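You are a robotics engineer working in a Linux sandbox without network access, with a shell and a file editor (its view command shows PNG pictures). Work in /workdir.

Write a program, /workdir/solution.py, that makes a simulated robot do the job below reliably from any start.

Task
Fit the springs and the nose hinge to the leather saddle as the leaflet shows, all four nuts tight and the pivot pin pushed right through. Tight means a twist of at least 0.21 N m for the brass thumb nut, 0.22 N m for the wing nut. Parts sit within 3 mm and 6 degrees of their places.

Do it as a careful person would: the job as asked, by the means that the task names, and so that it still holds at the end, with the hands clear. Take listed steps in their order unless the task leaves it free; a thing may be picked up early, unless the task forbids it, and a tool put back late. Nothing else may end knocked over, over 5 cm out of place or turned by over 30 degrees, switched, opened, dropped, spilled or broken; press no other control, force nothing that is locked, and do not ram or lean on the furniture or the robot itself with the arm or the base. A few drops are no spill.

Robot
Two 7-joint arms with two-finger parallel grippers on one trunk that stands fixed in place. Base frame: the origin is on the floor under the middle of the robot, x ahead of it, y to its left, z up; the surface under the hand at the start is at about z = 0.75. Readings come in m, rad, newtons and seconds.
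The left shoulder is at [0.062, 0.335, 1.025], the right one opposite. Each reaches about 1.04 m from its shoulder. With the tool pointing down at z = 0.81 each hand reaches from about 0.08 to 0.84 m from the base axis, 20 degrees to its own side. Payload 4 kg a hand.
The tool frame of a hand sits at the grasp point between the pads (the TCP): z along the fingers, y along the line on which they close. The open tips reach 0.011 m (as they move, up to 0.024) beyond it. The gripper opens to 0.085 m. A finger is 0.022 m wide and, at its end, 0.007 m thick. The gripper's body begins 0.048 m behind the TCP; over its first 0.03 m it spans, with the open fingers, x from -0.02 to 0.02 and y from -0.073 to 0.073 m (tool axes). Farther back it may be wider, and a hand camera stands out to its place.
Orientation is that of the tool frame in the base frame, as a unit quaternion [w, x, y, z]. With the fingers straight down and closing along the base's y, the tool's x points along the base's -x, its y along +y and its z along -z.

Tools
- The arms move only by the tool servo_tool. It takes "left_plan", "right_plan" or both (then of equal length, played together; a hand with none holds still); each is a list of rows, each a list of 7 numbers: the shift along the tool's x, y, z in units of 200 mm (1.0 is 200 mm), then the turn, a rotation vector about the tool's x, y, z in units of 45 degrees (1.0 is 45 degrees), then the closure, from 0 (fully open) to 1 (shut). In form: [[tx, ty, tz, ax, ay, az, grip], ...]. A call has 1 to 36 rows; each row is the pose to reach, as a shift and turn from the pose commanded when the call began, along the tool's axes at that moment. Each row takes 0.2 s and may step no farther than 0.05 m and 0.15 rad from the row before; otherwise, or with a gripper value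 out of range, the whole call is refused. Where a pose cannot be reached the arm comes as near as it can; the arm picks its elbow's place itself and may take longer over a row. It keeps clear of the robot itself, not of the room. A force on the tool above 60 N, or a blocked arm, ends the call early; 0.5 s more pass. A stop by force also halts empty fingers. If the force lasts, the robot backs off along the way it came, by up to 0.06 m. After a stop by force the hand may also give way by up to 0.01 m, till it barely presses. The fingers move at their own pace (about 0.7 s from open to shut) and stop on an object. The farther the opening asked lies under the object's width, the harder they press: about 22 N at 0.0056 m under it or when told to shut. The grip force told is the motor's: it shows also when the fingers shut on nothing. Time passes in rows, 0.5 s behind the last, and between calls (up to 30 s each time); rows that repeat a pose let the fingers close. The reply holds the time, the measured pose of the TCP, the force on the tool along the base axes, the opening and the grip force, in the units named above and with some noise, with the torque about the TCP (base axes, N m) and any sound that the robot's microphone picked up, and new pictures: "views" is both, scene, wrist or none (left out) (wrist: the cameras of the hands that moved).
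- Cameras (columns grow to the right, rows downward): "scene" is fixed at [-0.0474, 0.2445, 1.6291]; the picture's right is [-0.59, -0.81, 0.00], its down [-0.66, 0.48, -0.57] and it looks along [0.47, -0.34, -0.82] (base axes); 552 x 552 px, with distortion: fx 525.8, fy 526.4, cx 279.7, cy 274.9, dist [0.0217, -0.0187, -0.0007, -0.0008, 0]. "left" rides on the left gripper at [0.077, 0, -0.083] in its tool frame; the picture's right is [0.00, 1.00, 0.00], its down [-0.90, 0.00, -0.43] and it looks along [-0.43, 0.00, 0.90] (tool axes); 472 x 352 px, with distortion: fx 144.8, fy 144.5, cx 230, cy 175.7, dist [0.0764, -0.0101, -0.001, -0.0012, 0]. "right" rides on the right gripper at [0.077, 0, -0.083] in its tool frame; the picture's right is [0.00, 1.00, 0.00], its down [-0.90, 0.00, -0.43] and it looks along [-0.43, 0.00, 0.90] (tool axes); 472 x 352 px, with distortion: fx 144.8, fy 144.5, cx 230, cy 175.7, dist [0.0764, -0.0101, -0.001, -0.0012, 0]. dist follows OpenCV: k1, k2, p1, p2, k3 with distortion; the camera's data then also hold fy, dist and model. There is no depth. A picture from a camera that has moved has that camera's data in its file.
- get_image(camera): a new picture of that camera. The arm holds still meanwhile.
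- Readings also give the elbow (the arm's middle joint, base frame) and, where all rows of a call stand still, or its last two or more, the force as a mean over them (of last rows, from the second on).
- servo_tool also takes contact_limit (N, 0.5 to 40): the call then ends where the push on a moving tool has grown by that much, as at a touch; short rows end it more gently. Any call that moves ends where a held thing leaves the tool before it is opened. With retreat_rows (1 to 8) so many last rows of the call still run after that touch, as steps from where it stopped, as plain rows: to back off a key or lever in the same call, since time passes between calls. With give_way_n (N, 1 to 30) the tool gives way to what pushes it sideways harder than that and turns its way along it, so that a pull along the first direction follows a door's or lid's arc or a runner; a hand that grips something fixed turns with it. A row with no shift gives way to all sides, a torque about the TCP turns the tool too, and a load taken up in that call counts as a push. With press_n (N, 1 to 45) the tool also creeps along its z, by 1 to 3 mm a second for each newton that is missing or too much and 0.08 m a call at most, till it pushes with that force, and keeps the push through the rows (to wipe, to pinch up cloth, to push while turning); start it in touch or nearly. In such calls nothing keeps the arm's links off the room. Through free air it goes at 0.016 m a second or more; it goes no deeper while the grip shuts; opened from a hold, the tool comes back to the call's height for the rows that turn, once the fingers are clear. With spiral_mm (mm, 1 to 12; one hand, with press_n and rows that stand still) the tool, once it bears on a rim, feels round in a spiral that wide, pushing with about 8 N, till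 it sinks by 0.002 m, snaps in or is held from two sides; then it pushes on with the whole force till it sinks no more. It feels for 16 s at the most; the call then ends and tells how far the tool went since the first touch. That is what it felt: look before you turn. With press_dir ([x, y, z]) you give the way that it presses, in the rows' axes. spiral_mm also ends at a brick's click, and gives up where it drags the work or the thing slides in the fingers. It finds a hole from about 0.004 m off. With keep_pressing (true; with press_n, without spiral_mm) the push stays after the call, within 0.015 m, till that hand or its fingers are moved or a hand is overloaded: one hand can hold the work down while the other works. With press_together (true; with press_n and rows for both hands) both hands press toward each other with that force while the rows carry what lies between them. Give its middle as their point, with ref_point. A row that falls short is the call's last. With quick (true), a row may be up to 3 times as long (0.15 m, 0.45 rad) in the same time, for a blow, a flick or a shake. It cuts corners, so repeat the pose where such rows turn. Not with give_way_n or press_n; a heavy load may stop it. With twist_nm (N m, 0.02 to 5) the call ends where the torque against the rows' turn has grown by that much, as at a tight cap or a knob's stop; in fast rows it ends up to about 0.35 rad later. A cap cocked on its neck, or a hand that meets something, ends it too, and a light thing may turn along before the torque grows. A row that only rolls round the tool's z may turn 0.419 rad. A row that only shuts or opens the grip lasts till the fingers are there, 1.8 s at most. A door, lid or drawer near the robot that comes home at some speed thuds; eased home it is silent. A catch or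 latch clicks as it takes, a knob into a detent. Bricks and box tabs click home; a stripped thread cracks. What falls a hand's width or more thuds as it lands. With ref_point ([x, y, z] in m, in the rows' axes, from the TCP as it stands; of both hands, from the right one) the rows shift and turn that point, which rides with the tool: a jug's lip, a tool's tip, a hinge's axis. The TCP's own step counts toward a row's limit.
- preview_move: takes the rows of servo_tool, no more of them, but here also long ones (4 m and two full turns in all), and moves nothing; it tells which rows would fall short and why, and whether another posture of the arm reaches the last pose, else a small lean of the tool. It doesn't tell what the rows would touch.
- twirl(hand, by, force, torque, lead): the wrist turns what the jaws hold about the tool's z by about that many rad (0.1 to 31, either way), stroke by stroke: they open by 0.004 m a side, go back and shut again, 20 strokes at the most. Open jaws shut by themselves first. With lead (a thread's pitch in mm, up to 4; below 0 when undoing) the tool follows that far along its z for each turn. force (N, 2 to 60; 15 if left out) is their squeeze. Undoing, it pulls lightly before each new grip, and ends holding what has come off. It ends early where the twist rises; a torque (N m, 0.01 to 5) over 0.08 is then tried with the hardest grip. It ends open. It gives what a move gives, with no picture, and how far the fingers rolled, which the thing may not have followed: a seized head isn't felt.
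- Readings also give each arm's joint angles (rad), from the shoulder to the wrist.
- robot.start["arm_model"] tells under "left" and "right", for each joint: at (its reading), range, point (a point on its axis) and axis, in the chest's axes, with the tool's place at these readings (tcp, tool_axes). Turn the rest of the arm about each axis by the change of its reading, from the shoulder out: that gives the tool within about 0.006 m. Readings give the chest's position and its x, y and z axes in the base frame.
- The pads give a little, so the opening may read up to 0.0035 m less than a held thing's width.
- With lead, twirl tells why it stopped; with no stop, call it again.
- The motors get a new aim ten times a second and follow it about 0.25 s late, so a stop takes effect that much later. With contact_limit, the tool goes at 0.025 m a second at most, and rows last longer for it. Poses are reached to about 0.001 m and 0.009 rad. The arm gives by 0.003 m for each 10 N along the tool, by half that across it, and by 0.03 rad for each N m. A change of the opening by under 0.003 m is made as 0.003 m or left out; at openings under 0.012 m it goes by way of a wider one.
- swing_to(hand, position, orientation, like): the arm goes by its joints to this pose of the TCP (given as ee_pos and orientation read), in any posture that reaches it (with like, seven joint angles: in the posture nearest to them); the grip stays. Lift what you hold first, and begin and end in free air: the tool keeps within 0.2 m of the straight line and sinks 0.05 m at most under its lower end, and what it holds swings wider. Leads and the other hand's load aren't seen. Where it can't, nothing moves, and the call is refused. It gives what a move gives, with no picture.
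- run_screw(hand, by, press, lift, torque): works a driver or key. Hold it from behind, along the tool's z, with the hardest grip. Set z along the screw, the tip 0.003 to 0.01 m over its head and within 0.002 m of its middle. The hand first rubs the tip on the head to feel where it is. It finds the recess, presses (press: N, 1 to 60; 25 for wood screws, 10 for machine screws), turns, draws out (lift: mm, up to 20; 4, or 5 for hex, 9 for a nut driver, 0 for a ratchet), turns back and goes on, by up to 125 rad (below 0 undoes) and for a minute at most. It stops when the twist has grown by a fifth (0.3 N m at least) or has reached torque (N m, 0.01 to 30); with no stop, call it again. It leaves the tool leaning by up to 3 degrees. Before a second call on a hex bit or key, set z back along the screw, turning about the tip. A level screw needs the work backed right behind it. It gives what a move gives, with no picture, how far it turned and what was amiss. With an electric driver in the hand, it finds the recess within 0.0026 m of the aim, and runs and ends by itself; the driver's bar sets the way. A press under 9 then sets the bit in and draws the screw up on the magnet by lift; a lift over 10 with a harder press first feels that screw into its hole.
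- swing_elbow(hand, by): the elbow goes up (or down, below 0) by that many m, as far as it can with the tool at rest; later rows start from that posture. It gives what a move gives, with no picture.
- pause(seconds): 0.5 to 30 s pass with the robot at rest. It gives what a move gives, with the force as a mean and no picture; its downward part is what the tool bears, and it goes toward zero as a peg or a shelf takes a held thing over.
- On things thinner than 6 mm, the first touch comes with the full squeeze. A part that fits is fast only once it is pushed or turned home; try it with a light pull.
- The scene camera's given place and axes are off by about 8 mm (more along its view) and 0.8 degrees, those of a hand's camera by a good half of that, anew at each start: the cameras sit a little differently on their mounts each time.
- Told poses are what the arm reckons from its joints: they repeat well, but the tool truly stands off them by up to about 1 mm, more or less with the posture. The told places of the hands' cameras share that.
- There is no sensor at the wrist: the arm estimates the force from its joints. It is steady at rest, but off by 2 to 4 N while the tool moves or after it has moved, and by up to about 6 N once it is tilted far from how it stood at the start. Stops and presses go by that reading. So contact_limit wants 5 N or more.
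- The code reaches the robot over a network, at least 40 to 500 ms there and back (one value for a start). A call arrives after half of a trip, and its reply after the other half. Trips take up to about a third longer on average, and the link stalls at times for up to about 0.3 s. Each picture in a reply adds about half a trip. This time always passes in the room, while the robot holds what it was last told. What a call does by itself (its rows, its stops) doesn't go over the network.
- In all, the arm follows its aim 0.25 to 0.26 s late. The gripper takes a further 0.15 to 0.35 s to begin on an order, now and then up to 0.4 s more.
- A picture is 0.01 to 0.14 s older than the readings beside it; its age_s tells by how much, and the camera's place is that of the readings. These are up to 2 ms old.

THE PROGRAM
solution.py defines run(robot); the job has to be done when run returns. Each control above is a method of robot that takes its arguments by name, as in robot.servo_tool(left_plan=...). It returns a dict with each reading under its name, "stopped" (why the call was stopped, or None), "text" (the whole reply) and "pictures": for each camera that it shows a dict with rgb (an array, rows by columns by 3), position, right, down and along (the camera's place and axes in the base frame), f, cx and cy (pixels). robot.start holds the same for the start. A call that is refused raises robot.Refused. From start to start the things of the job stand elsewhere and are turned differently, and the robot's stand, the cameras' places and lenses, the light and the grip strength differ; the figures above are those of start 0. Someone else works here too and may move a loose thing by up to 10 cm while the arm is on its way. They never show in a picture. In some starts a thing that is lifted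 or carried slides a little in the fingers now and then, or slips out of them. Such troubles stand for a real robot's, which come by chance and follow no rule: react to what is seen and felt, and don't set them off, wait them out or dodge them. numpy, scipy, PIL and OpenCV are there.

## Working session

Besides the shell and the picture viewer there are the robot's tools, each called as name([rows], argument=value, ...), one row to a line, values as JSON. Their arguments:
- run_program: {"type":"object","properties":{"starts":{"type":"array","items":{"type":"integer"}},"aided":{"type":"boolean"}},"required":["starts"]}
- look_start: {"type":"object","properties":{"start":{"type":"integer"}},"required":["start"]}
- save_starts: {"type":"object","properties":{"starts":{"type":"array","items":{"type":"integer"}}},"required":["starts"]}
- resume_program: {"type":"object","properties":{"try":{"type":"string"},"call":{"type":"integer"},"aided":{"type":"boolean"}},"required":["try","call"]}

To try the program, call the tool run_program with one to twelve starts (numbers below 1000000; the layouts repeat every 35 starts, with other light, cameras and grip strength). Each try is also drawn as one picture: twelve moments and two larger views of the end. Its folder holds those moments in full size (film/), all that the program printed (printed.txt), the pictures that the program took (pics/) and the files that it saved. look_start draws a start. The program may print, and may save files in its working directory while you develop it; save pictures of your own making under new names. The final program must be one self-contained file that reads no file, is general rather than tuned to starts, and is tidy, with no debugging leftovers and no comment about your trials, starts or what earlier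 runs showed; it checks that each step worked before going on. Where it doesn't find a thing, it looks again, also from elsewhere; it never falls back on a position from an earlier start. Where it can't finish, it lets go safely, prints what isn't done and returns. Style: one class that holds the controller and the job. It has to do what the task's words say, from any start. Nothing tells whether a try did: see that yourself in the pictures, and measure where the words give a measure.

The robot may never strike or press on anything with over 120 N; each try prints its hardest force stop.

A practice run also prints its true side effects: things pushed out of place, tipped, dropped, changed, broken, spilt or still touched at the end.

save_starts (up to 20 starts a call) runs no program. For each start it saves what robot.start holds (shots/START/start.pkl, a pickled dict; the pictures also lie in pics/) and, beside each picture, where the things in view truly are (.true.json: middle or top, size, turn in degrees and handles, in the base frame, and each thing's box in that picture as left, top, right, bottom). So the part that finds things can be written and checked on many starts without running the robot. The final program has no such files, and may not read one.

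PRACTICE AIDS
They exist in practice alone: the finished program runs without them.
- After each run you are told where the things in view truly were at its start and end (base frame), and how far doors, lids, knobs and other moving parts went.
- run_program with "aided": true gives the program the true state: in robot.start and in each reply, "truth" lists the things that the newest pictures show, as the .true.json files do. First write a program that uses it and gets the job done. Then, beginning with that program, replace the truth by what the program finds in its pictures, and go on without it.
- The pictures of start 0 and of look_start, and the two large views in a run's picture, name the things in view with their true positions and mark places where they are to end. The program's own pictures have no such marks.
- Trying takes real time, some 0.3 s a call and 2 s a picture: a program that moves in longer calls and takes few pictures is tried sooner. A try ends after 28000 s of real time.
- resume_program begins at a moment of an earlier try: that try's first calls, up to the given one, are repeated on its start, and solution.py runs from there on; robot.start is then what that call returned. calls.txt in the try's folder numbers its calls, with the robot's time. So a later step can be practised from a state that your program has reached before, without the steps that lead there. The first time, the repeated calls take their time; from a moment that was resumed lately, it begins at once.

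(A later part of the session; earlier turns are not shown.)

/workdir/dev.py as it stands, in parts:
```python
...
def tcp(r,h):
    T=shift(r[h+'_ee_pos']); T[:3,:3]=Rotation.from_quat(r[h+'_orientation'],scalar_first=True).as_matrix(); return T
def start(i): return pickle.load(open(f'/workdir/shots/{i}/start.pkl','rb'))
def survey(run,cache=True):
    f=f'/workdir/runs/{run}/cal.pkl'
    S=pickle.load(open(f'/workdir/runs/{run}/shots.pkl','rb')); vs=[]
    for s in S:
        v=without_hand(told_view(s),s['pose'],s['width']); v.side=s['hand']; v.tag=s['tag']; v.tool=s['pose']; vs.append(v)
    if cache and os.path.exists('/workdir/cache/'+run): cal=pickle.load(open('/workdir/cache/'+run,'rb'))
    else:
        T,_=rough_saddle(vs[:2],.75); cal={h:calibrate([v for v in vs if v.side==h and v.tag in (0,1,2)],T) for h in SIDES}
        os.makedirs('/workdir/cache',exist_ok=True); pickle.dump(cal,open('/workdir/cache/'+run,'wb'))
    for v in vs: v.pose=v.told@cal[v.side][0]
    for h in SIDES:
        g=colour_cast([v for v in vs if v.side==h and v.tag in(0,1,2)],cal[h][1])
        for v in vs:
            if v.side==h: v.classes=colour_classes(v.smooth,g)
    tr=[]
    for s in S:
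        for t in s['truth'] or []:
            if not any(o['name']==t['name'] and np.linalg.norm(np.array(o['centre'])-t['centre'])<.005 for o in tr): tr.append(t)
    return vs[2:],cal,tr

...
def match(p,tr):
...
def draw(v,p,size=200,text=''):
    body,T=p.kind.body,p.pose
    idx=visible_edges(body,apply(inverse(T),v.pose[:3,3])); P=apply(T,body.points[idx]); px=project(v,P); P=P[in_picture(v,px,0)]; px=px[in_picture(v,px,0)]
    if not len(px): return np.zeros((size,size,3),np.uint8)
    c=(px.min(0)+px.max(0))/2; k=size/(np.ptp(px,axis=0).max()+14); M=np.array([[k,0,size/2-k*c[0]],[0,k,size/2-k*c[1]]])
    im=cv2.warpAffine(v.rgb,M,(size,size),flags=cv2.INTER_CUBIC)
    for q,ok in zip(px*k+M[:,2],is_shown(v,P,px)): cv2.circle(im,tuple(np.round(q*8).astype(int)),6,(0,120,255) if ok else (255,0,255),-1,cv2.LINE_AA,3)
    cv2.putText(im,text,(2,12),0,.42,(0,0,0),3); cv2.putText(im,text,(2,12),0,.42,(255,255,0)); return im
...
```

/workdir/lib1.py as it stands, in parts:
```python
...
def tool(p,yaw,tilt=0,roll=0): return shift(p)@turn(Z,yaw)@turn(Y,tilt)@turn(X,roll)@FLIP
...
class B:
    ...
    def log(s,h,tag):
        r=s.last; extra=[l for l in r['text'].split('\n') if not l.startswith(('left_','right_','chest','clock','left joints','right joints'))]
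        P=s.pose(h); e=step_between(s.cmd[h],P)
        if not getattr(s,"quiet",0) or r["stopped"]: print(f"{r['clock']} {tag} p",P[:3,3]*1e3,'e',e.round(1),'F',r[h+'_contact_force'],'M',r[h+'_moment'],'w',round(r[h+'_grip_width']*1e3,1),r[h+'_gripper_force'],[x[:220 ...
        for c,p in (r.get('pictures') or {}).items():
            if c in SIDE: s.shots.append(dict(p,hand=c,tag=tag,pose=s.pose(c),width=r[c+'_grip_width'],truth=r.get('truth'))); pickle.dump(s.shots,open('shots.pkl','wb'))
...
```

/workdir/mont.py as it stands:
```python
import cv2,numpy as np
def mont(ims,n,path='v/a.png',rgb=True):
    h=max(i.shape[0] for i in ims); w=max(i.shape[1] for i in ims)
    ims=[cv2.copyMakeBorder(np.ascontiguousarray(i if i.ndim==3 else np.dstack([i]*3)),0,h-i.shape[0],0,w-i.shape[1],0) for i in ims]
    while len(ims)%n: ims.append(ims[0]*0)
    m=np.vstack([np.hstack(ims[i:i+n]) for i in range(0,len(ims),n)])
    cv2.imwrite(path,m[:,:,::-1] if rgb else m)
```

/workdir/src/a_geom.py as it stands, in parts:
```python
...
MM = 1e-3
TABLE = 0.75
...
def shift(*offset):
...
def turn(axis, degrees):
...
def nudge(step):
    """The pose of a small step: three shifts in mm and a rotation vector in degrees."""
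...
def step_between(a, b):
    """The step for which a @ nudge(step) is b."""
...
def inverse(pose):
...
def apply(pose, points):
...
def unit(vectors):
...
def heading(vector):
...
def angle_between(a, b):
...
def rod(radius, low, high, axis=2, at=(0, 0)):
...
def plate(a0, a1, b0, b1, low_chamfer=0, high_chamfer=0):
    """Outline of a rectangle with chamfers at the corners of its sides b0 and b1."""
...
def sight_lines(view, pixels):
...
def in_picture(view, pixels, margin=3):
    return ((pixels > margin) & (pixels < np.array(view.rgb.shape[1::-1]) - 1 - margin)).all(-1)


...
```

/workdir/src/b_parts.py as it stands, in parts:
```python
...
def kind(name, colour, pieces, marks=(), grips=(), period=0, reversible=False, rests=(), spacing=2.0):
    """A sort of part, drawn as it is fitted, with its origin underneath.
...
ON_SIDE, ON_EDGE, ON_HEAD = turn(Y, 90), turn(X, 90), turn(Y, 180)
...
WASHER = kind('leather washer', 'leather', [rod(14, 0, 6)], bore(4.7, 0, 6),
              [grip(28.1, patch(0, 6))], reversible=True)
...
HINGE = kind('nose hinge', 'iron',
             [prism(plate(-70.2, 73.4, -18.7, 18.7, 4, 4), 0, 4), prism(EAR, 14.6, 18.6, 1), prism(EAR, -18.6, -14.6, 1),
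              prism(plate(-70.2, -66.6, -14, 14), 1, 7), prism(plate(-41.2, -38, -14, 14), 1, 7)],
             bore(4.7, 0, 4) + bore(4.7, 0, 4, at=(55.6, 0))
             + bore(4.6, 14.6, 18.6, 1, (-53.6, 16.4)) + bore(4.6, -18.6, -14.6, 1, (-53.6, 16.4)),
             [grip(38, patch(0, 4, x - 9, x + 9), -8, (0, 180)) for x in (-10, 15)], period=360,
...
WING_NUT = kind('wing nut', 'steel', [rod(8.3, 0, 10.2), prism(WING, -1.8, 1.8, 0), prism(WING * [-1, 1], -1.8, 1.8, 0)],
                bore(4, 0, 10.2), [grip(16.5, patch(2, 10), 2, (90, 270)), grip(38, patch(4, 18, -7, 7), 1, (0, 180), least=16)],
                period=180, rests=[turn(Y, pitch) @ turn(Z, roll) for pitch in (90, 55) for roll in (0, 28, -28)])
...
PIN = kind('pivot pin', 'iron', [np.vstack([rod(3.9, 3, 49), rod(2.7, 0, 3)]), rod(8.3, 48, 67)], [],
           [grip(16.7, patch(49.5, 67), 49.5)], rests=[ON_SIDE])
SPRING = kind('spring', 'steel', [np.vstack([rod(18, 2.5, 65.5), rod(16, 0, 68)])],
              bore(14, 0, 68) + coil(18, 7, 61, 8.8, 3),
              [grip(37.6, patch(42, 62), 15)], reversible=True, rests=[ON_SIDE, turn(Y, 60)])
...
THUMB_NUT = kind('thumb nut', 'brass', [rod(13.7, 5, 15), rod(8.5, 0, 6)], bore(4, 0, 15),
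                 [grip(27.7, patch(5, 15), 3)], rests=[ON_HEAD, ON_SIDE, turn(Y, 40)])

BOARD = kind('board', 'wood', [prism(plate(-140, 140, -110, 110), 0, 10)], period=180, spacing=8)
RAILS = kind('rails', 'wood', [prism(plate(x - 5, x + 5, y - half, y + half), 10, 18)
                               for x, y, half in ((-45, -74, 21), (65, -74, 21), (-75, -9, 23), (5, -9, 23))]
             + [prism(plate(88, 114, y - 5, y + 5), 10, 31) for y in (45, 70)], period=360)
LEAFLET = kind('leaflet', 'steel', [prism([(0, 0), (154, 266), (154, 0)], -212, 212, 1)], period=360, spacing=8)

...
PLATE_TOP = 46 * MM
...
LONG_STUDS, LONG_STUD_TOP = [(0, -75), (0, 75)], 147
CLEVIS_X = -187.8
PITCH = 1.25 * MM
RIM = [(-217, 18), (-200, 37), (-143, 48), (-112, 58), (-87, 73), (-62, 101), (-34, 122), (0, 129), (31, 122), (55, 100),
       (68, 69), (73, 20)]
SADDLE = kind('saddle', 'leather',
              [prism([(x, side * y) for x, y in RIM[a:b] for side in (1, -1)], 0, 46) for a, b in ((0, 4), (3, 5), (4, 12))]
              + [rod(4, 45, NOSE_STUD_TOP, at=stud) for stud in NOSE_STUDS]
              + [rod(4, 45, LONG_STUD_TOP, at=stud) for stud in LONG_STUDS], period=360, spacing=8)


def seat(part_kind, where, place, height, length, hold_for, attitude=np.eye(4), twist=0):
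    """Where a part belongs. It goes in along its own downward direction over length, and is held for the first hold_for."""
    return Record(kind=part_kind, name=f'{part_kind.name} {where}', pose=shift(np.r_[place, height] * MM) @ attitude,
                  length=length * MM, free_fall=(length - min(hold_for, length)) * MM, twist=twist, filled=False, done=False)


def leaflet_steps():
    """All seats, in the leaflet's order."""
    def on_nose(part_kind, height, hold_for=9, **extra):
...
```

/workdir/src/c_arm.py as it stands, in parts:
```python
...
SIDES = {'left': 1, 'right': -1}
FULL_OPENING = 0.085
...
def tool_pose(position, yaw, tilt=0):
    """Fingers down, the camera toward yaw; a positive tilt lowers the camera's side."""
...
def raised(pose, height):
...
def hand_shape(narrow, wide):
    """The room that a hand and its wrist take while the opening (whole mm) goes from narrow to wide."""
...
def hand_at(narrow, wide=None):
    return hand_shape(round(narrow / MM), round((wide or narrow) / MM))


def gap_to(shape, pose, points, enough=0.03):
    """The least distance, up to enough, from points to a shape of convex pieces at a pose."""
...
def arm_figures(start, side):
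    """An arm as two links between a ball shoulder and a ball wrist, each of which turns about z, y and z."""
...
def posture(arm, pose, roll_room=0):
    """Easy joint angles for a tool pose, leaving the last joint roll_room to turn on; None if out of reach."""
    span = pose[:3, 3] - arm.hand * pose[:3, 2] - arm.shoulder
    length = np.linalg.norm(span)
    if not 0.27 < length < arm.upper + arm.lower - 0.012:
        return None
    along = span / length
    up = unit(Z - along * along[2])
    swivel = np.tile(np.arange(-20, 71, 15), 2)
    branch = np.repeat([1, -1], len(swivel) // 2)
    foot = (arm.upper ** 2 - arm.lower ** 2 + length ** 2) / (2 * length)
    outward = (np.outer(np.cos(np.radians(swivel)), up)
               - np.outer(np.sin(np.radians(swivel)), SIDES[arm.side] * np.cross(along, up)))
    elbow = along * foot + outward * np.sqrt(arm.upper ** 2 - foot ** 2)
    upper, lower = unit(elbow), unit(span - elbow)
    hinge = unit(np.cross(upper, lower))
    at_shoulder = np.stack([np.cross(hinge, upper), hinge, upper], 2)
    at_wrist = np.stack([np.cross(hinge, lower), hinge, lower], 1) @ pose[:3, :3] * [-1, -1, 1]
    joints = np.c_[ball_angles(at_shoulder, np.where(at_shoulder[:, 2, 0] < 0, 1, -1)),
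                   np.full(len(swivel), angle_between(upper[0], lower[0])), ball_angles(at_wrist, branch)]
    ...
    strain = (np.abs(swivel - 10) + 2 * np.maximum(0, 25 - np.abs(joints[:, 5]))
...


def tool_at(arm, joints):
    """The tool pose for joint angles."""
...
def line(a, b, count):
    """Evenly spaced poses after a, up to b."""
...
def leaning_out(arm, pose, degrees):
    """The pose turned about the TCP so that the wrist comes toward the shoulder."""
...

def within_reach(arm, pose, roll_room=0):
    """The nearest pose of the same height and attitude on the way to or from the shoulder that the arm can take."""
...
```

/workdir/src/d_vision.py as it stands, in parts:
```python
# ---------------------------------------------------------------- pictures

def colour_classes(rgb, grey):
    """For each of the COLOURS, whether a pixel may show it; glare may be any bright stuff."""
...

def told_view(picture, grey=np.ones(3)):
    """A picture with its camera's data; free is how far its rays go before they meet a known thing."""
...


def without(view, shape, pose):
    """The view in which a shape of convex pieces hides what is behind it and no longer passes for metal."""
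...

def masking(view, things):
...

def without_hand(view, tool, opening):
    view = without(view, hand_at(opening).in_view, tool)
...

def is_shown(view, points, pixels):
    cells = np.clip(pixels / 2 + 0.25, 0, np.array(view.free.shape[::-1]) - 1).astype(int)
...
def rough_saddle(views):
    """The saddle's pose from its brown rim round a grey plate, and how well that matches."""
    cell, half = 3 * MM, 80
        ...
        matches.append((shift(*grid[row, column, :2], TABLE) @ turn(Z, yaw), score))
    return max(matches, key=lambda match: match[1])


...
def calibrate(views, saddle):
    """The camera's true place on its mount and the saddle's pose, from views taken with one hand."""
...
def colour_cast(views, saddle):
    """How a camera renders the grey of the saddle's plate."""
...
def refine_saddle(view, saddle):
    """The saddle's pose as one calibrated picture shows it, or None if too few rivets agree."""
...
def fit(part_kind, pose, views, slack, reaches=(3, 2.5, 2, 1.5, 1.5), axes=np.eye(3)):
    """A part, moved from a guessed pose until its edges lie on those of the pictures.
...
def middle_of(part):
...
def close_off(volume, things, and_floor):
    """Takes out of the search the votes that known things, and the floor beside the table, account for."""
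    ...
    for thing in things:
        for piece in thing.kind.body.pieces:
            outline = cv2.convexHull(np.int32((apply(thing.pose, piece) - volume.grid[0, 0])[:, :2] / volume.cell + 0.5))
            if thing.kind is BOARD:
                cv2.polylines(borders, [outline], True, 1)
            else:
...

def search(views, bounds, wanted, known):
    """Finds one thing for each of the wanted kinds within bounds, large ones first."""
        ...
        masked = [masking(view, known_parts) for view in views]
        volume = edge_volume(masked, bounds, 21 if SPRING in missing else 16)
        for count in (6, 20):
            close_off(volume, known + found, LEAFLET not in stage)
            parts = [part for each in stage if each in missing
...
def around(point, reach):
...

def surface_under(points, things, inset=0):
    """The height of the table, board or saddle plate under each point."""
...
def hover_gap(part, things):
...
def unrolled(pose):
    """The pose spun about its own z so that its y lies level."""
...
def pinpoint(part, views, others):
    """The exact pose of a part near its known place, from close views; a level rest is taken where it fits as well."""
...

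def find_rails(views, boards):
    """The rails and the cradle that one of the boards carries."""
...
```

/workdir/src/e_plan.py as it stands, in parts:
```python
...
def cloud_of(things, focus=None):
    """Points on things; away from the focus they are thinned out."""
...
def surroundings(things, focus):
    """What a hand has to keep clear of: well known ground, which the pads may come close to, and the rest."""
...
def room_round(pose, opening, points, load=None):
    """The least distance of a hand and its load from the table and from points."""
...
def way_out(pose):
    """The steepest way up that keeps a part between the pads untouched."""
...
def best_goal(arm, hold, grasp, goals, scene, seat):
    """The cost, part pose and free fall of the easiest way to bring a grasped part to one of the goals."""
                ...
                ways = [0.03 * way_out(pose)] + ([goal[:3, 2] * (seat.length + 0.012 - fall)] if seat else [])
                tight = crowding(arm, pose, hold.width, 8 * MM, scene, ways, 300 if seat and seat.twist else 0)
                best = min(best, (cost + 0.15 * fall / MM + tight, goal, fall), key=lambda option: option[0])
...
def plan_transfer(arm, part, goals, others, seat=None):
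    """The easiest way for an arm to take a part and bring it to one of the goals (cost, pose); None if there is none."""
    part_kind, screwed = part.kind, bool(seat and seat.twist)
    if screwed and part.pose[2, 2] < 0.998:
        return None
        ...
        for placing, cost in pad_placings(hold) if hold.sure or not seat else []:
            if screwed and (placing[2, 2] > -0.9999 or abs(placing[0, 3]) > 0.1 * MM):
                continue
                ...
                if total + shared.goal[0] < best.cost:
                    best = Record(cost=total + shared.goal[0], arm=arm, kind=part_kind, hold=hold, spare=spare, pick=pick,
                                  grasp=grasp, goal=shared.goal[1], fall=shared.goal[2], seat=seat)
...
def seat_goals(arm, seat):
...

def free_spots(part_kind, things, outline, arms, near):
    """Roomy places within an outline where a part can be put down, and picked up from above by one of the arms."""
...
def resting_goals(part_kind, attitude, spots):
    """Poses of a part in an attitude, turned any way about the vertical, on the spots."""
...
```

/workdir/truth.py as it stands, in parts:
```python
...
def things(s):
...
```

```bash
cd /workdir && cat > src/f_job.py <<'E'


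# ---------------------------------------------------------------- the job

SURVEY = [(-90, 20, -130), (-50, -10, -40), (-70, 50, 60), (-170, 210, 90), (30, 230, 90), (30, 430, 90), (-170, 430, 90)]
CLOSE_UPS = [(-80, 60), (-80, -60), (0, 0)]
PECKS = [0 * X] + [apply(turn(Z, degrees), ring * MM * X) for ring in (1, 2, 3) for degrees in range(0, 360, 60 // ring)]
ATTEMPTS = 12


class SaddleFitter:
    """Drives both arms through the leaflet. A step that goes wrong raises RuntimeError and is then tried anew."""

    def __init__(self, robot):
        self.robot, self.readings = robot, robot.start
        self.setbacks = (RuntimeError, robot.Refused)
        self.seats, self.things, self.outline = leaflet_steps(), [], None
        self.arms = [Record(**vars(arm_figures(robot.start, side)), opening=FULL_OPENING, load=None, parked=False,
                            mount=np.eye(4), grey=np.ones(3), saddle=None) for side in SIDES]
        for arm in self.arms:
            arm.aim = self.measured(arm)

    # ------------------------------------------------------------ single moves

    def reading(self, arm, name):
        return np.array(self.readings[f'{arm.side}_{name}'])

    def measured(self, arm):
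        pose = shift(self.reading(arm, 'ee_pos'))
        pose[:3, :3] = Rotation.from_quat(np.roll(self.reading(arm, 'orientation'), -1)).as_matrix()
        return pose

    def take_in(self, arm, reply, aim):
        """Notes a reply and the pose that the hand now holds; returns whether the call ran to its end."""
        self.readings, arm.parked = reply, False
        astray = np.abs(step_between(aim, self.measured(arm))).max() > 6
        arm.aim = self.measured(arm) if reply['stopped'] or astray else aim
        if arm.load and self.reading(arm, 'grip_width') < 3 * MM:
            part, arm.load = arm.load.part, None
            part.pose, part.lost = shift(*arm.aim[:2, 3], TABLE), True
            raise RuntimeError(f'the {part.kind.name} slipped out of the fingers')
        if astray and not reply['stopped']:
            raise RuntimeError(f'the {arm.side} hand did not get where it was sent')
        return not reply['stopped']

    def play(self, arm, steps, openings, **limits):
        rows = [[*(step / [200, 200, 200, 45, 45, 45]).tolist(), float(np.clip(1 - opening / FULL_OPENING, 0, 1))]
                for step, opening in zip(np.array(steps), openings)]
        reply = self.robot.servo_tool(**{f'{arm.side}_plan': rows}, **limits)
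        begin, arm.opening = arm.aim, openings[-1]
        arrived = self.take_in(arm, reply, begin @ nudge(steps[-1]))
        if "on the row's line" in (reply['stopped'] or ''):
            way = steps[-1][:3]
            arm.aim = begin @ nudge(steps[-1] * (step_between(begin, arm.aim)[:3] @ way) / max(way @ way, 1e-6))
        return arrived

    def glide(self, arm, step, stride=45, sweep=8, **limits):
        """Makes a step in even rows of at most stride mm and sweep degrees; returns whether nothing stopped it."""
        begin, step = arm.aim, np.array(step, float)
        count = int(np.ceil(max(np.linalg.norm(step[:3]) / stride, np.linalg.norm(step[3:]) / sweep, 1)))
        for done in range(0, count, 36):
            steps = [np.r_[step_between(arm.aim, begin @ nudge(step * i / count))[:3], step[3:] * (i - done) / count]
                     for i in range(done + 1, min(done + 36, count) + 1)]
            if not self.play(arm, steps, [arm.opening] * len(steps), **limits):
                return False
        return True

    def move(self, arm, pose, stride=20):
        step = step_between(arm.aim, pose)
        if np.abs(step).max() > 0.05 and not self.glide(arm, step, stride):
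            raise RuntimeError(f'the {arm.side} hand was stopped on its way')

    def push(self, arm, pose, stride=1, force=5):
        """Feels the way to a pose in a straight line; returns how far short of it the hand stays."""
        way, short = unit(pose[:3, 3] - arm.aim[:3, 3]), np.inf
        while True:
            arrived = self.glide(arm, step_between(arm.aim, pose), stride, contact_limit=force)
            before, short = short, (pose[:3, 3] - self.measured(arm)[:3, 3]) @ way
            if arrived or before - short < 0.3 * MM:
                return short

    def set_opening(self, arm, opening):
        if opening != arm.opening:
            self.play(arm, np.zeros((1, 6)), [opening])
        return self.reading(arm, 'grip_width')

    def roll(self, arm, pose, sense, sweep=23, **limits):
        """Turns the hand about its own axis, in one sense, to the bearing and the height of a pose."""
        change = inverse(arm.aim) @ pose
        degrees = (sense * heading(change[:, 0]) + 55) % 360 - 55
        return degrees < 1 or self.glide(arm, [0, 0, change[2, 3] / MM, 0, 0, sense * degrees], sweep=sweep, **limits)

    # ------------------------------------------------------------ getting about

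    def scene(self, arm, but=None):
        """Everything on the table, where this arm knows it to be."""
        carried = arm.load and arm.load.part
        fitted = [(SADDLE, np.eye(4))] + [(seat.kind, seat.pose) for seat in self.seats if seat.filled]
        return ([thing for thing in self.things if thing is not but and thing is not carried and not thing.lost]
                + [Record(kind=part_kind, pose=arm.saddle @ pose, loose=False) for part_kind, pose in fitted])

    def travel(self, arm, pose, roll_room=0):
        """Takes the hand to a pose on the lowest way that clears everything."""
        points = cloud_of(self.scene(arm))

        def clear(path, margin):
            return all(room_round(each, self.reading(arm, 'grip_width'), points, arm.load) > margin for each in path)

        step = step_between(arm.aim, pose)
        if (np.linalg.norm(step[:3]) < 200 and np.linalg.norm(step[3:]) < 25 and not roll_room
                and clear(line(arm.aim, pose, 8), 0.02)):
            return self.move(arm, pose)
        for level in np.arange(min(arm.aim[2, 3], pose[2, 3]), TABLE + 0.45, 0.025):
            begin, end = at_level(arm, arm.aim, level), at_level(arm, pose, level, roll_room)
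            goal = None if begin is None or end is None else posture(arm, end, roll_room)
            if goal is None or not clear([begin, *line(begin, end, 16)], 0.03):
                continue
            self.move(arm, begin, 30)
            joints = np.degrees(self.reading(arm, 'joint angles')) * arm.signs
            if clear([tool_at(arm, each) for each in np.linspace(joints, goal, 30)], 0.024):
                reply = self.robot.swing_to(
                    hand=arm.side, position=end[:3, 3].tolist(), like=np.radians(goal * arm.signs).tolist(),
                    orientation=np.roll(Rotation.from_matrix(end[:3, :3]).as_quat(), 1).tolist())
                if not self.take_in(arm, reply, end):
                    raise RuntimeError(f'the {arm.side} arm was stopped on its way')
                return self.move(arm, pose, 12)
        raise RuntimeError(f'the {arm.side} arm finds no free way')

    def park(self, arm):
        if not arm.parked:
            self.travel(arm, tool_pose([0.33, 0.58 * SIDES[arm.side], TABLE + 0.27], 90 * SIDES[arm.side]))
            arm.parked = True

    def make_room_for(self, arm):
        for other in self.arms:
            if other is not arm:
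                self.park(other)

    # ------------------------------------------------------------ looking

    def look(self, arm):
        picture = self.robot.get_image(camera=arm.side)['pictures'][arm.side]
        arm.view = hand_view(picture, arm, self.measured(arm), self.reading(arm, 'grip_width'))
        return arm.view

    def look_from(self, arm, poses):
        """Pictures from the given tool poses, or from as near above them as there is room."""
        self.make_room_for(arm)
        points, views = cloud_of(self.scene(arm)), []
        for pose in poses:
            options = (reachable(arm, raised(pose, lift)) for lift in np.arange(0, 0.25, 0.02))
            pose = next((each for each in options
                         if each is not None and room_round(each, FULL_OPENING, points) > 0.032), None)
            if pose is not None:
                self.travel(arm, pose)
                self.play(arm, np.zeros((1, 6)), [FULL_OPENING])
                views.append(self.look(arm))
        if not views:
            raise RuntimeError(f'the {arm.side} hand finds no place to look from')
        return views

    def look_at(self, arm, point, height=0.1, spin=0):
        yaw = heading(point - arm.shoulder) + spin
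        return self.look_from(arm, [tool_pose(point + height * Z, yaw) @ shift(x * MM, y * MM, 0) for x, y in CLOSE_UPS])

    def look_over(self, arm, stations, spin=0):
        side = SIDES[arm.side]
        return self.look_from(arm, [arm.saddle @ tool_pose([x * MM, y * MM * side, 0.225], (yaw + spin) * side) @ shift(-0.077 * X)
                                    for x, y, yaw in stations])

    def learn_camera(self, arm):
        """Finds how the hand's camera sits and where the saddle is; returns the pictures taken for that."""
        for spin in (0, 30, -30):
            views = self.look_over(arm, SURVEY[:3], spin)
            outcome = calibrate(views, arm.saddle) or calibrate(views, rough_saddle(views))
            if outcome:
                arm.mount, arm.saddle = outcome
                arm.grey = colour_cast(views, arm.saddle)
                return [hand_view(view.picture, arm, view.tool, view.opening) for view in views]
        raise RuntimeError('the saddle is not to be seen')

    def survey(self):
        """Finds the saddle and all that lies round it."""
        views = [hand_view(self.robot.start['pictures'][arm.side], arm, arm.aim, FULL_OPENING) for arm in self.arms]
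        saddle, views = rough_saddle(views), []
        for arm in self.arms:
            arm.saddle = saddle
        for arm in self.arms:
            views += self.learn_camera(arm) + self.look_over(arm, SURVEY[3:])
        self.take_stock(views)
        self.outline = cv2.convexHull(np.float32(cloud_of(self.scene(self.arms[0]))[1:, :2]))[:, 0]

    def take_stock(self, views):
        """Finds the loose things anew, on the table and, failing that, on the saddle."""
        self.things = [thing for thing in self.things if thing.kind is PEG]
        known, (x, y) = self.scene(self.arms[0]), self.arms[0].saddle[:2, 3]
        wanted = [seat.kind for seat in self.seats if not seat.filled]
        found = search(views, (x - 0.35, x + 0.3, y - 0.6, y + 0.6), [LEAFLET, BOARD, BOARD] + wanted, known)
        boards = [thing for thing in found if thing.kind is BOARD]
        self.things += [thing_at(each.kind, each.pose) for each in found + ([find_rails(views, boards)] if boards else [])]

    def survey_again(self, spin):
        views = []
        for arm in self.arms:
            views += self.look_over(arm, SURVEY[:1], spin)
            self.track_saddle(arm, views[-1])
            views += self.look_over(arm, SURVEY[1:], spin)
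        self.take_stock(views)

    def track_saddle(self, arm, view):
        """Brings the saddle's pose up to date; a hand that sees too little of it looks again from higher up."""
        before, saddle = arm.saddle, refine_saddle(view, arm.saddle)
        if saddle is None:
            self.move(arm, at_level(arm, arm.aim, TABLE + 0.27))
            view = self.look(arm)
            saddle = refine_saddle(view, rough_saddle([view]))
        if saddle is None:
            raise RuntimeError('the saddle is not to be seen')
        for each in self.arms:
            each.saddle = saddle @ inverse(before) @ each.saddle

    def locate(self, arm, part, spin):
        """Measures a part and its neighbours from close by; a part that is gone is first sought round its last place."""
        if part.lost:
            views = self.look_at(arm, np.r_[middle_of(part)[:2], TABLE], 0.2, spin)
            found = search_near(views, part, self.scene(arm, part))
            if found is None:
                self.things = [thing for thing in self.things if thing is not part]
                raise RuntimeError(f'the {part.kind.name} is nowhere near its last place')
            part.pose, part.lost = found.pose, False
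        views = self.look_at(arm, middle_of(part), 0.1, spin)
        for thing in self.things:
            near = np.linalg.norm(middle_of(thing) - middle_of(part)) < 0.1 + thing.kind.radius
            if near and thing is not part and (thing.kind.grips or thing.kind is BOARD) and not thing.lost:
                seen = fit(thing.kind, thing.pose, views, (2, 2, 1, 1, 1, 3) if thing.loose else (3, 3, 0.01, 0.01, 0.01, 1))
                thing.pose = seen.pose if seen.score > 0.2 else thing.pose
        others = self.scene(arm, part)
        found = pinpoint(part, [masking(view, [thing for thing in others if thing.kind.grips]) for view in views], others)
        part.lost = found.score < 0.2
        if part.lost:
            raise RuntimeError(f'the {part.kind.name} is no longer where it was')
        part.steady = part.doubted and np.linalg.norm(middle_of(found) - middle_of(part)) < MM
        part.pose, part.doubted = found.pose, False

    def is_seated(self, arm, seat, views):
        """Whether pictures show a part at its seat."""
        others = [thing for thing in self.scene(arm) if thing.kind.grips and not thing.loose]
        views = [masking(view, others) for view in views]
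        goal = arm.saddle @ seat.pose
        seen = fit(seat.kind, goal, views, (1, 1, 2, 3, 3, 3))
        return (seen.score > 0.15 and np.linalg.norm(middle_of(seen) - apply(goal, seat.kind.middle)) < 3 * MM
                and angle_between(seen.pose[:3, 2], goal[:3, 2]) < 6)

    # ------------------------------------------------------------ handling parts

    def best_plan(self, part, goals_for, seat, favourite):
        plans = [plan_transfer(arm, part, goals_for(arm), self.scene(arm, part), seat) for arm in self.arms]
        return min(filter(None, plans), key=lambda plan: plan.cost + 30 * (plan.arm is not favourite), default=None)

    def plan_for(self, part, seat, favourite):
        """A way to bring a part to its seat or, failing that, to lay it down so that it is handier."""
        plan = seat and self.best_plan(part, lambda arm: seat_goals(arm, seat), seat, favourite)
        able = [arm for arm in self.arms if seat and reaches_seat(arm, seat)] or self.arms
        others = self.scene(favourite, part)
        upright = ON_SIDE if part.kind is PIN else np.eye(4)
        for attitude, arms in ((upright, able), (upright, self.arms), (unrolled(part.pose), self.arms)):
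            if not plan:
                spots = free_spots(part.kind, others, self.outline, arms, middle_of(part))
                goals = handy_goals(part.kind, resting_goals(part.kind, attitude, spots), others, arms)
                plan = self.best_plan(part, lambda arm: goals, None, favourite)
        return plan

    def prepare(self, part, seat, spin):
        """Looks at a part with the hand that is to take it, and plans; what is in the way gets moved first."""
        arm = min(self.arms, key=lambda arm: np.linalg.norm(middle_of(part) - arm.shoulder))
        plan = None if part.lost else self.plan_for(part, seat, arm)
        for _ in self.arms:
            arm = plan.arm if plan else arm
            self.locate(arm, part, spin)
            plan = self.plan_for(part, seat, arm)
            for neighbour in neighbours_of(part, self.scene(arm, part)):
                plan = plan or self.plan_for(neighbour, None, arm)
            if plan and plan.arm is arm:
                return plan
        raise RuntimeError(f'there is no way to take the {part.kind.name}')

    def take(self, plan):
        arm, part, hold = plan.arm, plan.part, plan.hold
        out = way_out(plan.pick)
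        self.travel(arm, shift(0.065 * out) @ plan.pick)
        self.set_opening(arm, hold.width + plan.spare)
        self.move(arm, shift(0.035 * out) @ plan.pick, 10)
        seen = fit(part.kind, part.pose, [self.look(arm)], (3, 3, 0.05, 0.05, 0.05, 3))
        if not part.steady and (seen.score < 0.15 or np.linalg.norm(middle_of(seen) - middle_of(part)) > 1.5 * MM):
            part.doubted = True
            raise RuntimeError(f'the {part.kind.name} seems to have moved')
        if self.push(arm, plan.pick, 2) > 2 * MM:
            raise RuntimeError(f'the fingers met something beside the {part.kind.name}')
        if not hold.least - 4 * MM < self.set_opening(arm, 0) < hold.width + 3 * MM:
            self.set_opening(arm, hold.width + plan.spare)
            raise RuntimeError(f'the fingers did not close properly on the {part.kind.name}')
        plan.ideal, plan.grasp = plan.grasp, plan.grasp @ nudge(step_between(plan.pick, self.measured(arm)) * [1, 0, 1, 0, 0, 0])
        arm.load = plan
        if part.kind is WASHER and part.pose[2, 2] > 0.99 and hover_gap(part, self.scene(arm)) > 4 * MM:
            self.things.append(thing_at(PEG, shift(*middle_of(part)[:2], TABLE)))
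        self.move(arm, shift(0.035 * out) @ plan.pick, 7)

    def let_go(self, arm):
        load, arm.load = arm.load, None
        self.set_opening(arm, load.hold.width + 8 * MM)
        self.move(arm, shift(0.03 * way_out(arm.aim)) @ arm.aim, 10)

    def check_load(self, arm, view):
        """Notes where a part has slid in the fingers."""
        load = arm.load
        if load.hold.sure:
            pose = view.tool @ inverse(load.grasp)
            seen = part_in_hand(load.part.kind, pose, view)
            if seen is not None:
                load.grasp = inverse(seen) @ view.tool

    def put_down(self, arm, goal):
        load = arm.load
        self.travel(arm, raised(goal @ load.grasp, 0.03))
        self.check_load(arm, self.look(arm))
        self.move(arm, raised(goal @ load.grasp, 0.02), 10)
        short = self.push(arm, raised(goal @ load.grasp, -8 * MM))
        load.part.pose = raised(goal, short - 8 * MM)
        self.let_go(arm)

    def lay_aside(self, arm):
        """Puts a held part down on a free spot, as nearly as can be the way it hangs."""
        load, others = arm.load, self.scene(arm)
        spots = free_spots(load.part.kind, others, self.outline, [arm], arm.aim[:3, 3])
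        goals = [goal for attitude in (load.goal, load.pick @ inverse(load.ideal))
                 for goal in resting_goals(load.part.kind, attitude, spots)]
        _, goal, _ = best_goal(arm, load.hold, load.grasp, goals, surroundings(others, None), None)
        if goal is None:
            raise RuntimeError(f'there is no place for the {load.part.kind.name}')
        self.put_down(arm, goal)

    def insert(self, arm, seat, goal):
        """Feels a held part into its seat, trying to all sides where it is blocked; returns how deep it went."""
        load = arm.load
        beyond, leeway = (4 * MM, 3 * MM) if seat.kind is PIN else (0, 2 * MM) if load.fall else (2 * MM, 1.8 * MM)
        height = seat.length + MM
        for offset in PECKS:
            self.move(arm, goal @ shift(offset + (height + 3 * MM) * Z) @ load.grasp, 5)
            short = self.push(arm, goal @ shift(offset + (load.fall - beyond) * Z) @ load.grasp) - beyond
            if short < leeway:
                return
            height = load.fall + short
            self.move(arm, shift(3 * MM * goal[:3, 2]) @ arm.aim, 5)
        self.move(arm, goal @ shift((height + 3 * MM) * Z) @ load.grasp, 5)
        self.move(arm, goal @ shift((seat.length + 12 * MM) * Z) @ load.grasp, 5)
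        raise RuntimeError(f'the {seat.name} does not go in')

    def fit_part(self, arm):
        load = arm.load
        seat, place = load.seat, inverse(arm.saddle) @ load.goal
        hover = place @ shift((seat.length + 12 * MM) * Z)
        self.travel(arm, arm.saddle @ hover @ load.grasp, ROLL_ROOM if seat.twist else 0)
        view = self.look(arm)
        self.check_load(arm, view)
        self.track_saddle(arm, view)
        if np.abs(step_between(arm.aim, arm.saddle @ hover @ load.grasp)).max() > 12:
            raise RuntimeError('the saddle or the part has moved too far')
        goal = arm.saddle @ place
        if seat.twist:
            goal = self.start_nut(arm, seat, goal)
        else:
            self.insert(arm, seat, goal)
            if seat.kind is HINGE:
                self.wedge_hinge(arm, goal)
            self.let_go(arm)
            load.part.pose = goal
            if not (self.is_seated(arm, seat, [self.look(arm)])
                    or self.is_seated(arm, seat, self.look_at(arm, middle_of(load.part)))):
                raise RuntimeError(f'the {seat.name} is not in its place')
        self.things = [thing for thing in self.things if thing is not load.part]
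        seat.filled, seat.done = True, not seat.twist
        if seat.twist:
            self.tighten(arm, seat, goal @ load.ideal)

    def wedge_hinge(self, arm, goal):
        """The hinge is nose-heavy; drawn toward the nose, its holes catch on the studs and it stays level."""
        self.move(arm, raised(arm.aim, MM))
        self.move(arm, shift(-1.8 * MM * goal[:3, 0]) @ arm.aim)
        self.move(arm, raised(arm.aim, -MM))

    # ------------------------------------------------------------ nuts

    def start_nut(self, arm, seat, goal):
        """Feels a held nut onto its stud, gives it a first turn and lets go; returns the pose it then has."""
        load, top = arm.load, -np.inf
        beside = 3.5 * MM * load.grasp[:3, 1]
        for offset in [beside, *PECKS]:
            self.move(arm, goal @ shift(offset + (seat.length + 4 * MM) * Z) @ load.grasp, 5)
            height = self.push(arm, goal @ shift(offset + (seat.length - 7 * MM) * Z) @ load.grasp)
            top = max(top, height)
            if MM < height < top - 1.2 * MM:
                break
            self.move(arm, goal @ shift(offset + (seat.length + 4 * MM) * Z) @ load.grasp, 5)
        else:
            raise RuntimeError(f'the {seat.name} does not find the thread')
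        nut = raised(arm.aim @ inverse(load.grasp), -0.7 * MM)
        poses = [screwed(nut, degrees) for degrees in np.linspace(0, FIRST_TURN, 32)]
        steps = [step_between(arm.aim, pose @ load.grasp) for pose in poses[:16]]
        self.play(arm, steps, [0] * 16)
        steps = [step_between(arm.aim, pose @ load.grasp) for pose in poses[16:]]
        self.play(arm, steps, [0] * 16)
        arm.load = None
        self.set_opening(arm, STROKES[seat.kind.name][1])
        return raised(poses[-1], 0.7 * MM)

    def tighten(self, arm, seat, pose):
        """Runs a started nut down, stroke by stroke, from the tool pose at which the first turn ended."""
        stroke, opening = STROKES[seat.kind.name]
        width = seat.kind.grips[0].width
        to_go = seat.length - 2 * MM - PITCH * FIRST_TURN / 360
        while to_go > (-1 if seat.kind is THUMB_NUT else -5) * MM:
            self.move(arm, pose)
            self.roll(arm, pose @ turn(Z, -stroke), -1)
            if abs(self.set_opening(arm, 0) - width) > 5 * MM:
                self.set_opening(arm, opening)
                raise RuntimeError(f'the fingers lost the {seat.name}')
            pose = raised(pose, -np.clip(to_go, 0, PITCH * stroke / 360))
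            to_go -= PITCH * stroke / 360
            while not seat.done and not self.roll(arm, pose, 1, 23 if to_go > MM else 6, twist_nm=0.35):
                seat.done = seat.kind is WING_NUT and to_go < 2 * MM and self.wrench(arm)
            self.set_opening(arm, opening)
            if seat.done:
                break
        if seat.kind is THUMB_NUT:
            seat.done = self.pinch_tight(arm, seat, pose)
        self.move(arm, raised(arm.aim, 0.035), 10)
        if not seat.done:
            raise RuntimeError(f'the {seat.name} does not get tight')

    def wrench(self, arm):
        """Turns on in small steps; returns whether the twist at rest rose well over what is asked."""
        for _ in range(16):
            self.play(arm, np.tile([0, 0, 0, 0, 0, 3.0], (3, 1)), [0] * 3)
            if self.reading(arm, 'moment')[2] > 0.55:
                return True
        return False

    def pinch_tight(self, arm, seat, pose):
        """Turns a seated round nut as hard as the pads can; returns whether that is more than is asked."""
        for torque in (1.45 * seat.twist, 1.2 * seat.twist, 1.05 * seat.twist):
            self.move(arm, shift(pose[:3, 3] - arm.aim[:3, 3]) @ arm.aim)
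            self.readings = self.robot.twirl(hand=arm.side, by=3, force=60, torque=torque, lead=PITCH / MM)
            arm.aim, arm.opening = self.measured(arm), self.reading(arm, 'grip_width')
            if 'rose to the torque' in self.readings['text']:
                return True
        return False

    # ------------------------------------------------------------ the whole

    def withdraw(self):
        """Frees and lifts both hands after a setback."""
        for arm in self.arms:
            try:
                if arm.aim[2, 3] < TABLE + 0.2:
                    self.move(arm, shift(0.03 * way_out(arm.aim)) @ arm.aim, 10)
                if arm.load:
                    self.lay_aside(arm)
            except self.setbacks as setback:
                print(f'While withdrawing: {setback}.')

    def advance(self, seat, attempt):
        """One step toward filling a seat."""
        spin = (0, 0, 30, -30)[attempt % 4]
        parts = [thing for thing in self.things if thing.kind is seat.kind]
        if not parts:
            return self.survey_again(spin)
        place = (self.arms[0].saddle @ seat.pose)[:3, 3]
        part = min(parts, key=lambda part: (part.tries // 4, not part.tries, np.linalg.norm(middle_of(part) - place)))
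        part.tries += 1
        plan = self.prepare(part, seat, spin)
        self.take(plan)
        if plan.seat:
            self.fit_part(plan.arm)
        else:
            self.put_down(plan.arm, plan.goal)

    def fill(self, seat):
        for attempt in range(ATTEMPTS):
            try:
                self.advance(seat, attempt)
            except self.setbacks as setback:
                print(f'{seat.name}: {setback}.')
                self.withdraw()
            if seat.filled:
                return
        raise RuntimeError(f'the {seat.name} could not be fitted')

    def work(self):
        try:
            self.survey()
            for seat in self.seats:
                self.fill(seat)
            for arm in self.arms:
                self.park(arm)
        except self.setbacks as setback:
            print(f'Giving up: {setback}.')
            self.withdraw()
        missing = [seat.name for seat in self.seats if not seat.done]
        print('Not done: ' + ', '.join(missing) + '.' if missing else 'All parts are fitted and all four nuts are tight.')


def run(robot):
    SaddleFitter(robot).work()
E
python3 - <<'E'
import re
def sub(f,a,b,n=1):
    s=open(f).read(); assert a in s,(f,a); open(f,'w').write(s.replace(a,b,n))
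sub('src/b_parts.py',"LEAFLET = kind(","PEG = kind('peg', 'wood', [rod(8, 10, 17), rod(3, 16, 24)])\nLEAFLET = kind(")
sub('src/b_parts.py',"              + [rod(4, 45, LONG_STUD_TOP, at=stud) for stud in LONG_STUDS], period=360, spacing=8)",
"              + [rod(radius, 45, top, at=stud) for stud in LONG_STUDS for radius, top in ((4, LONG_STUD_TOP), (21, 49))],\n              period=360, spacing=8)")
sub('src/b_parts.py',"PITCH = 1.25 * MM\n","")
sub('src/b_parts.py',"def seat(part_kind",'''PITCH = 1.25 * MM
FIRST_TURN, ROLL_ROOM = 240, 295
STROKES = {'wing nut': (180, 43 * MM), 'thumb nut': (240, 36 * MM)}


def screwed(pose, degrees):
    """The pose of a nut after it has been turned down its thread."""
    return pose @ turn(Z, -degrees) @ shift(-PITCH * degrees / 360 * Z)


def thing_at(part_kind, pose):
    """A thing on the table, with what has been learnt while handling it."""
    return Record(kind=part_kind, pose=pose, loose=bool(part_kind.grips) or part_kind is LEAFLET,
                  lost=False, doubted=False, steady=False, tries=0)


def seat(part_kind''')
s=open('src/b_parts.py').read().replace("spacing=8)\n\n\nPITCH","spacing=8)\n\nPITCH"); open('src/b_parts.py','w').write(s)
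s=open('src/c_arm.py').read(); s=s[:s.index('def within_reach')]+'''def reachable(arm, pose, roll_room=0):
    """The pose, leaned and drawn toward or away from the shoulder as little as lets the arm take it; else None."""
    outward = unit((pose[:3, 3] - arm.hand * pose[:3, 2] - arm.shoulder) * [1, 1, 0])
    for distance, lean in itertools.product(sorted(np.arange(-0.3, 0.21, 0.02), key=abs), (0, 10, 20)):
        option = leaning_out(arm, shift(outward * distance) @ pose, lean)
        if posture(arm, option, roll_room) is not None:
            return option
    return None


def at_level(arm, pose, level, roll_room=0):
    """The pose lifted to a level, if it is lower and the arm can get there."""
    lifted = reachable(arm, raised(pose, level - pose[2, 3]), roll_room) if level > pose[2, 3] else None
    return pose if lifted is None else lifted
'''
s=s.replace("return hand_shape(round(narrow / MM), round((wide or narrow) / MM))","return hand_shape(round(float(narrow) / MM), round(float(wide or narrow) / MM))")
open('src/c_arm.py','w').write(s)
sub('src/f_job.py',"goal = None if begin is None or end is None else posture(arm, end, roll_room)","goal = posture(arm, end, roll_room)")
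# vision
s=open('src/d_vision.py').read()
a=s.index('def told_view'); b=s.index('def without(')
s=s[:a]+'''def hand_view(picture, arm, tool, opening):
    """A hand camera's picture with its data; free is how far its rays go before they meet a known thing."""
    told = shift(picture['position'])
    told[:3, :3] = Rotation.from_matrix(np.c_[picture['right'], picture['down'], picture['along']]).as_matrix()
    lens = np.array([[picture['f'], 0, picture['cx']], [0, picture['fy'], picture['cy']], [0, 0, 1]])
    rows, columns = picture['rgb'].shape[:2]
    view = Record(picture=picture, side=arm.side, tool=tool, opening=opening, told=told, pose=told @ arm.mount, lens=lens,
                  distortion=np.array(picture['dist'], float), smooth=cv2.GaussianBlur(np.float32(picture['rgb']), (0, 0), 0.5))
    pixels = np.dstack(np.meshgrid(np.arange(0.5, columns, 2), np.arange(0.5, rows, 2)))
    view.rays = (sight_lines(view, pixels) @ view.pose[:3, :3]).reshape(*pixels.shape[:2], 3)
    view.free = np.full(pixels.shape[:2], 9.0)
    view.classes = colour_classes(view.smooth, arm.grey)
    view = without(view, hand_at(opening).in_view, tool)
    view.free = cv2.erode(view.free, cv2.getStructuringElement(cv2.MORPH_CROSS, (3, 3)))
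    return view


'''+s[b:]
a=s.index('def without_hand'); b=s.index('def is_shown'); s=s[:a]+s[b:]
s=s.replace("view.rgb.shape[1::-1]","view.smooth.shape[1::-1]")
s=s.replace('''    """The saddle's pose from its brown rim round a grey plate, and how well that matches."""''','''    """The saddle's pose from its brown rim round a grey plate."""''')
s=s.replace("    return max(matches, key=lambda match: match[1])\n","    return max(matches, key=lambda match: match[1])[0]\n")
s=s.replace("""        for piece in thing.kind.body.pieces:
            outline""","""        for piece in thing.kind.body.pieces:
            if apply(thing.pose, piece)[:, 2].max() < volume.grid[0, 0, 2] + MM:
                continue
            outline""")
s=s.replace("def search(views, bounds, wanted, known):","def search(views, bounds, wanted, known, level=TABLE):")
s=s.replace("21 if SPRING in missing else 16)","21 if SPRING in missing else 16, level)")
s=s.replace("close_off(volume, known + found, LEAFLET not in stage)","close_off(volume, known + found, LEAFLET not in stage and level == TABLE)")
s=s.replace("def surface_under(",'''def search_near(views, part, known):
    """Finds a part on the table or on the saddle's plate round its last place; None if it is not there."""
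    found = [each for level in (TABLE, TABLE + PLATE_TOP)
             for each in search(views, around(middle_of(part), 0.16), [part.kind], known, level)
             if each.score > 0.25 and surface_under(middle_of(each)[None], known)[0] >= level]
    return max(found, key=lambda each: each.score, default=None)


def surface_under(''',1)
s=s.replace("def find_rails(",'''def part_in_hand(part_kind, pose, view):
    """The pose of a held part if it has clearly slid or turned between the pads; otherwise None."""
    axes = view.tool[:3, :3]
    still = fit(part_kind, pose, [view], (0.1, 0.3, 0.1, 0.3, 0.3, 0.3), (1.5,), axes)
    seen = max((fit(part_kind, raised(pose, -drop * MM), [view], (2, 0.3, 2, 0.3, 3, 0.3), axes=axes) for drop in (0, 3, 6)),
               key=lambda each: each.score)
    slid_by = np.linalg.norm(apply(seen.pose, part_kind.corners) - apply(pose, part_kind.corners), axis=1).max()
    return seen.pose if seen.score > max(0.2, 1.3 * still.score) and slid_by > 1.5 * MM else None


def find_rails(''',1)
open('src/d_vision.py','w').write(s)
# planner
sub('src/e_plan.py',"300 if seat and seat.twist","ROLL_ROOM if seat and seat.twist")
sub('src/e_plan.py',"""    part_kind, screwed = part.kind, bool(seat and seat.twist)
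    if screwed and part.pose[2, 2] < 0.998:""","""    part_kind, threaded = part.kind, bool(seat and seat.twist)
    if not goals or threaded and part.pose[2, 2] < 0.998:""")
sub('src/e_plan.py',"if screwed and (placing","if threaded and (placing")
sub('src/e_plan.py',"arm=arm, kind=part_kind, hold","arm=arm, part=part, hold")
sub('src/e_plan.py',"def free_spots(",'''def reaches_seat(arm, seat):
    return posture(arm, tool_pose((arm.saddle @ seat.pose)[:3, 3] + (seat.length + 0.04) * Z, 0)) is not None


def neighbours_of(part, others):
    """The loose parts that may be in the way of taking a part, the nearest first."""
    skin = cKDTree(cloud_of([part])[1:])
    gaps = [(skin.query(cloud_of([other])[1:])[0].min(), other) for other in others if other.loose and other.kind.grips]
    return [other for gap, other in sorted(gaps, key=lambda pair: pair[0]) if gap < 0.06]


def free_spots(''')
open('src/e_plan.py','a').write('''

def handy_goals(part_kind, goals, others, arms):
    """Those goals at which a part is upright, or lies so that a hand can come from its top to stand it up."""
    points = cloud_of(others)

    def handy(goal):
        if goal[2, 2] > 0.9 or part_kind is PIN:
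            return True
        pose = tool_pose(apply(goal, part_kind.middle), heading(-goal[:, 2]), -35) @ shift(-0.03 * Z)
        return any(posture(arm, pose) is not None for arm in arms) and gap_to(hand_at(0.05).rest, pose, points) > 5 * MM

    return [(cost, goal) for cost, goal in goals if handy(goal)]
''')
# dev
s=open('dev.py').read()
s=s.replace("v=without_hand(told_view(s),s['pose'],s['width']); v.side=s['hand']; v.tag=s['tag']; v.tool=s['pose']","v=hand_view(s,Record(side=s['hand'],mount=np.eye(4),grey=np.ones(3)),s['pose'],s['width']); v.tag=s['tag']")
s=s.replace("T,_=rough_saddle(vs[:2],.75)","T=rough_saddle(vs[:2])").replace("cv2.warpAffine(v.rgb","cv2.warpAffine(v.picture['rgb']")
open('dev.py','w').write(s)
E
python3 - <<'E'
import sys; sys.path.insert(0,'/workdir')
from dev import *
T=tool_pose([0,0,0],0,-35); print(T)
E
```

```text
[[ 0.82 -0.    0.57  0.  ]
 [ 0.   -1.   -0.    0.  ]
 [ 0.57  0.   -0.82  0.  ]
 [ 0.    0.    0.    1.  ]]
```

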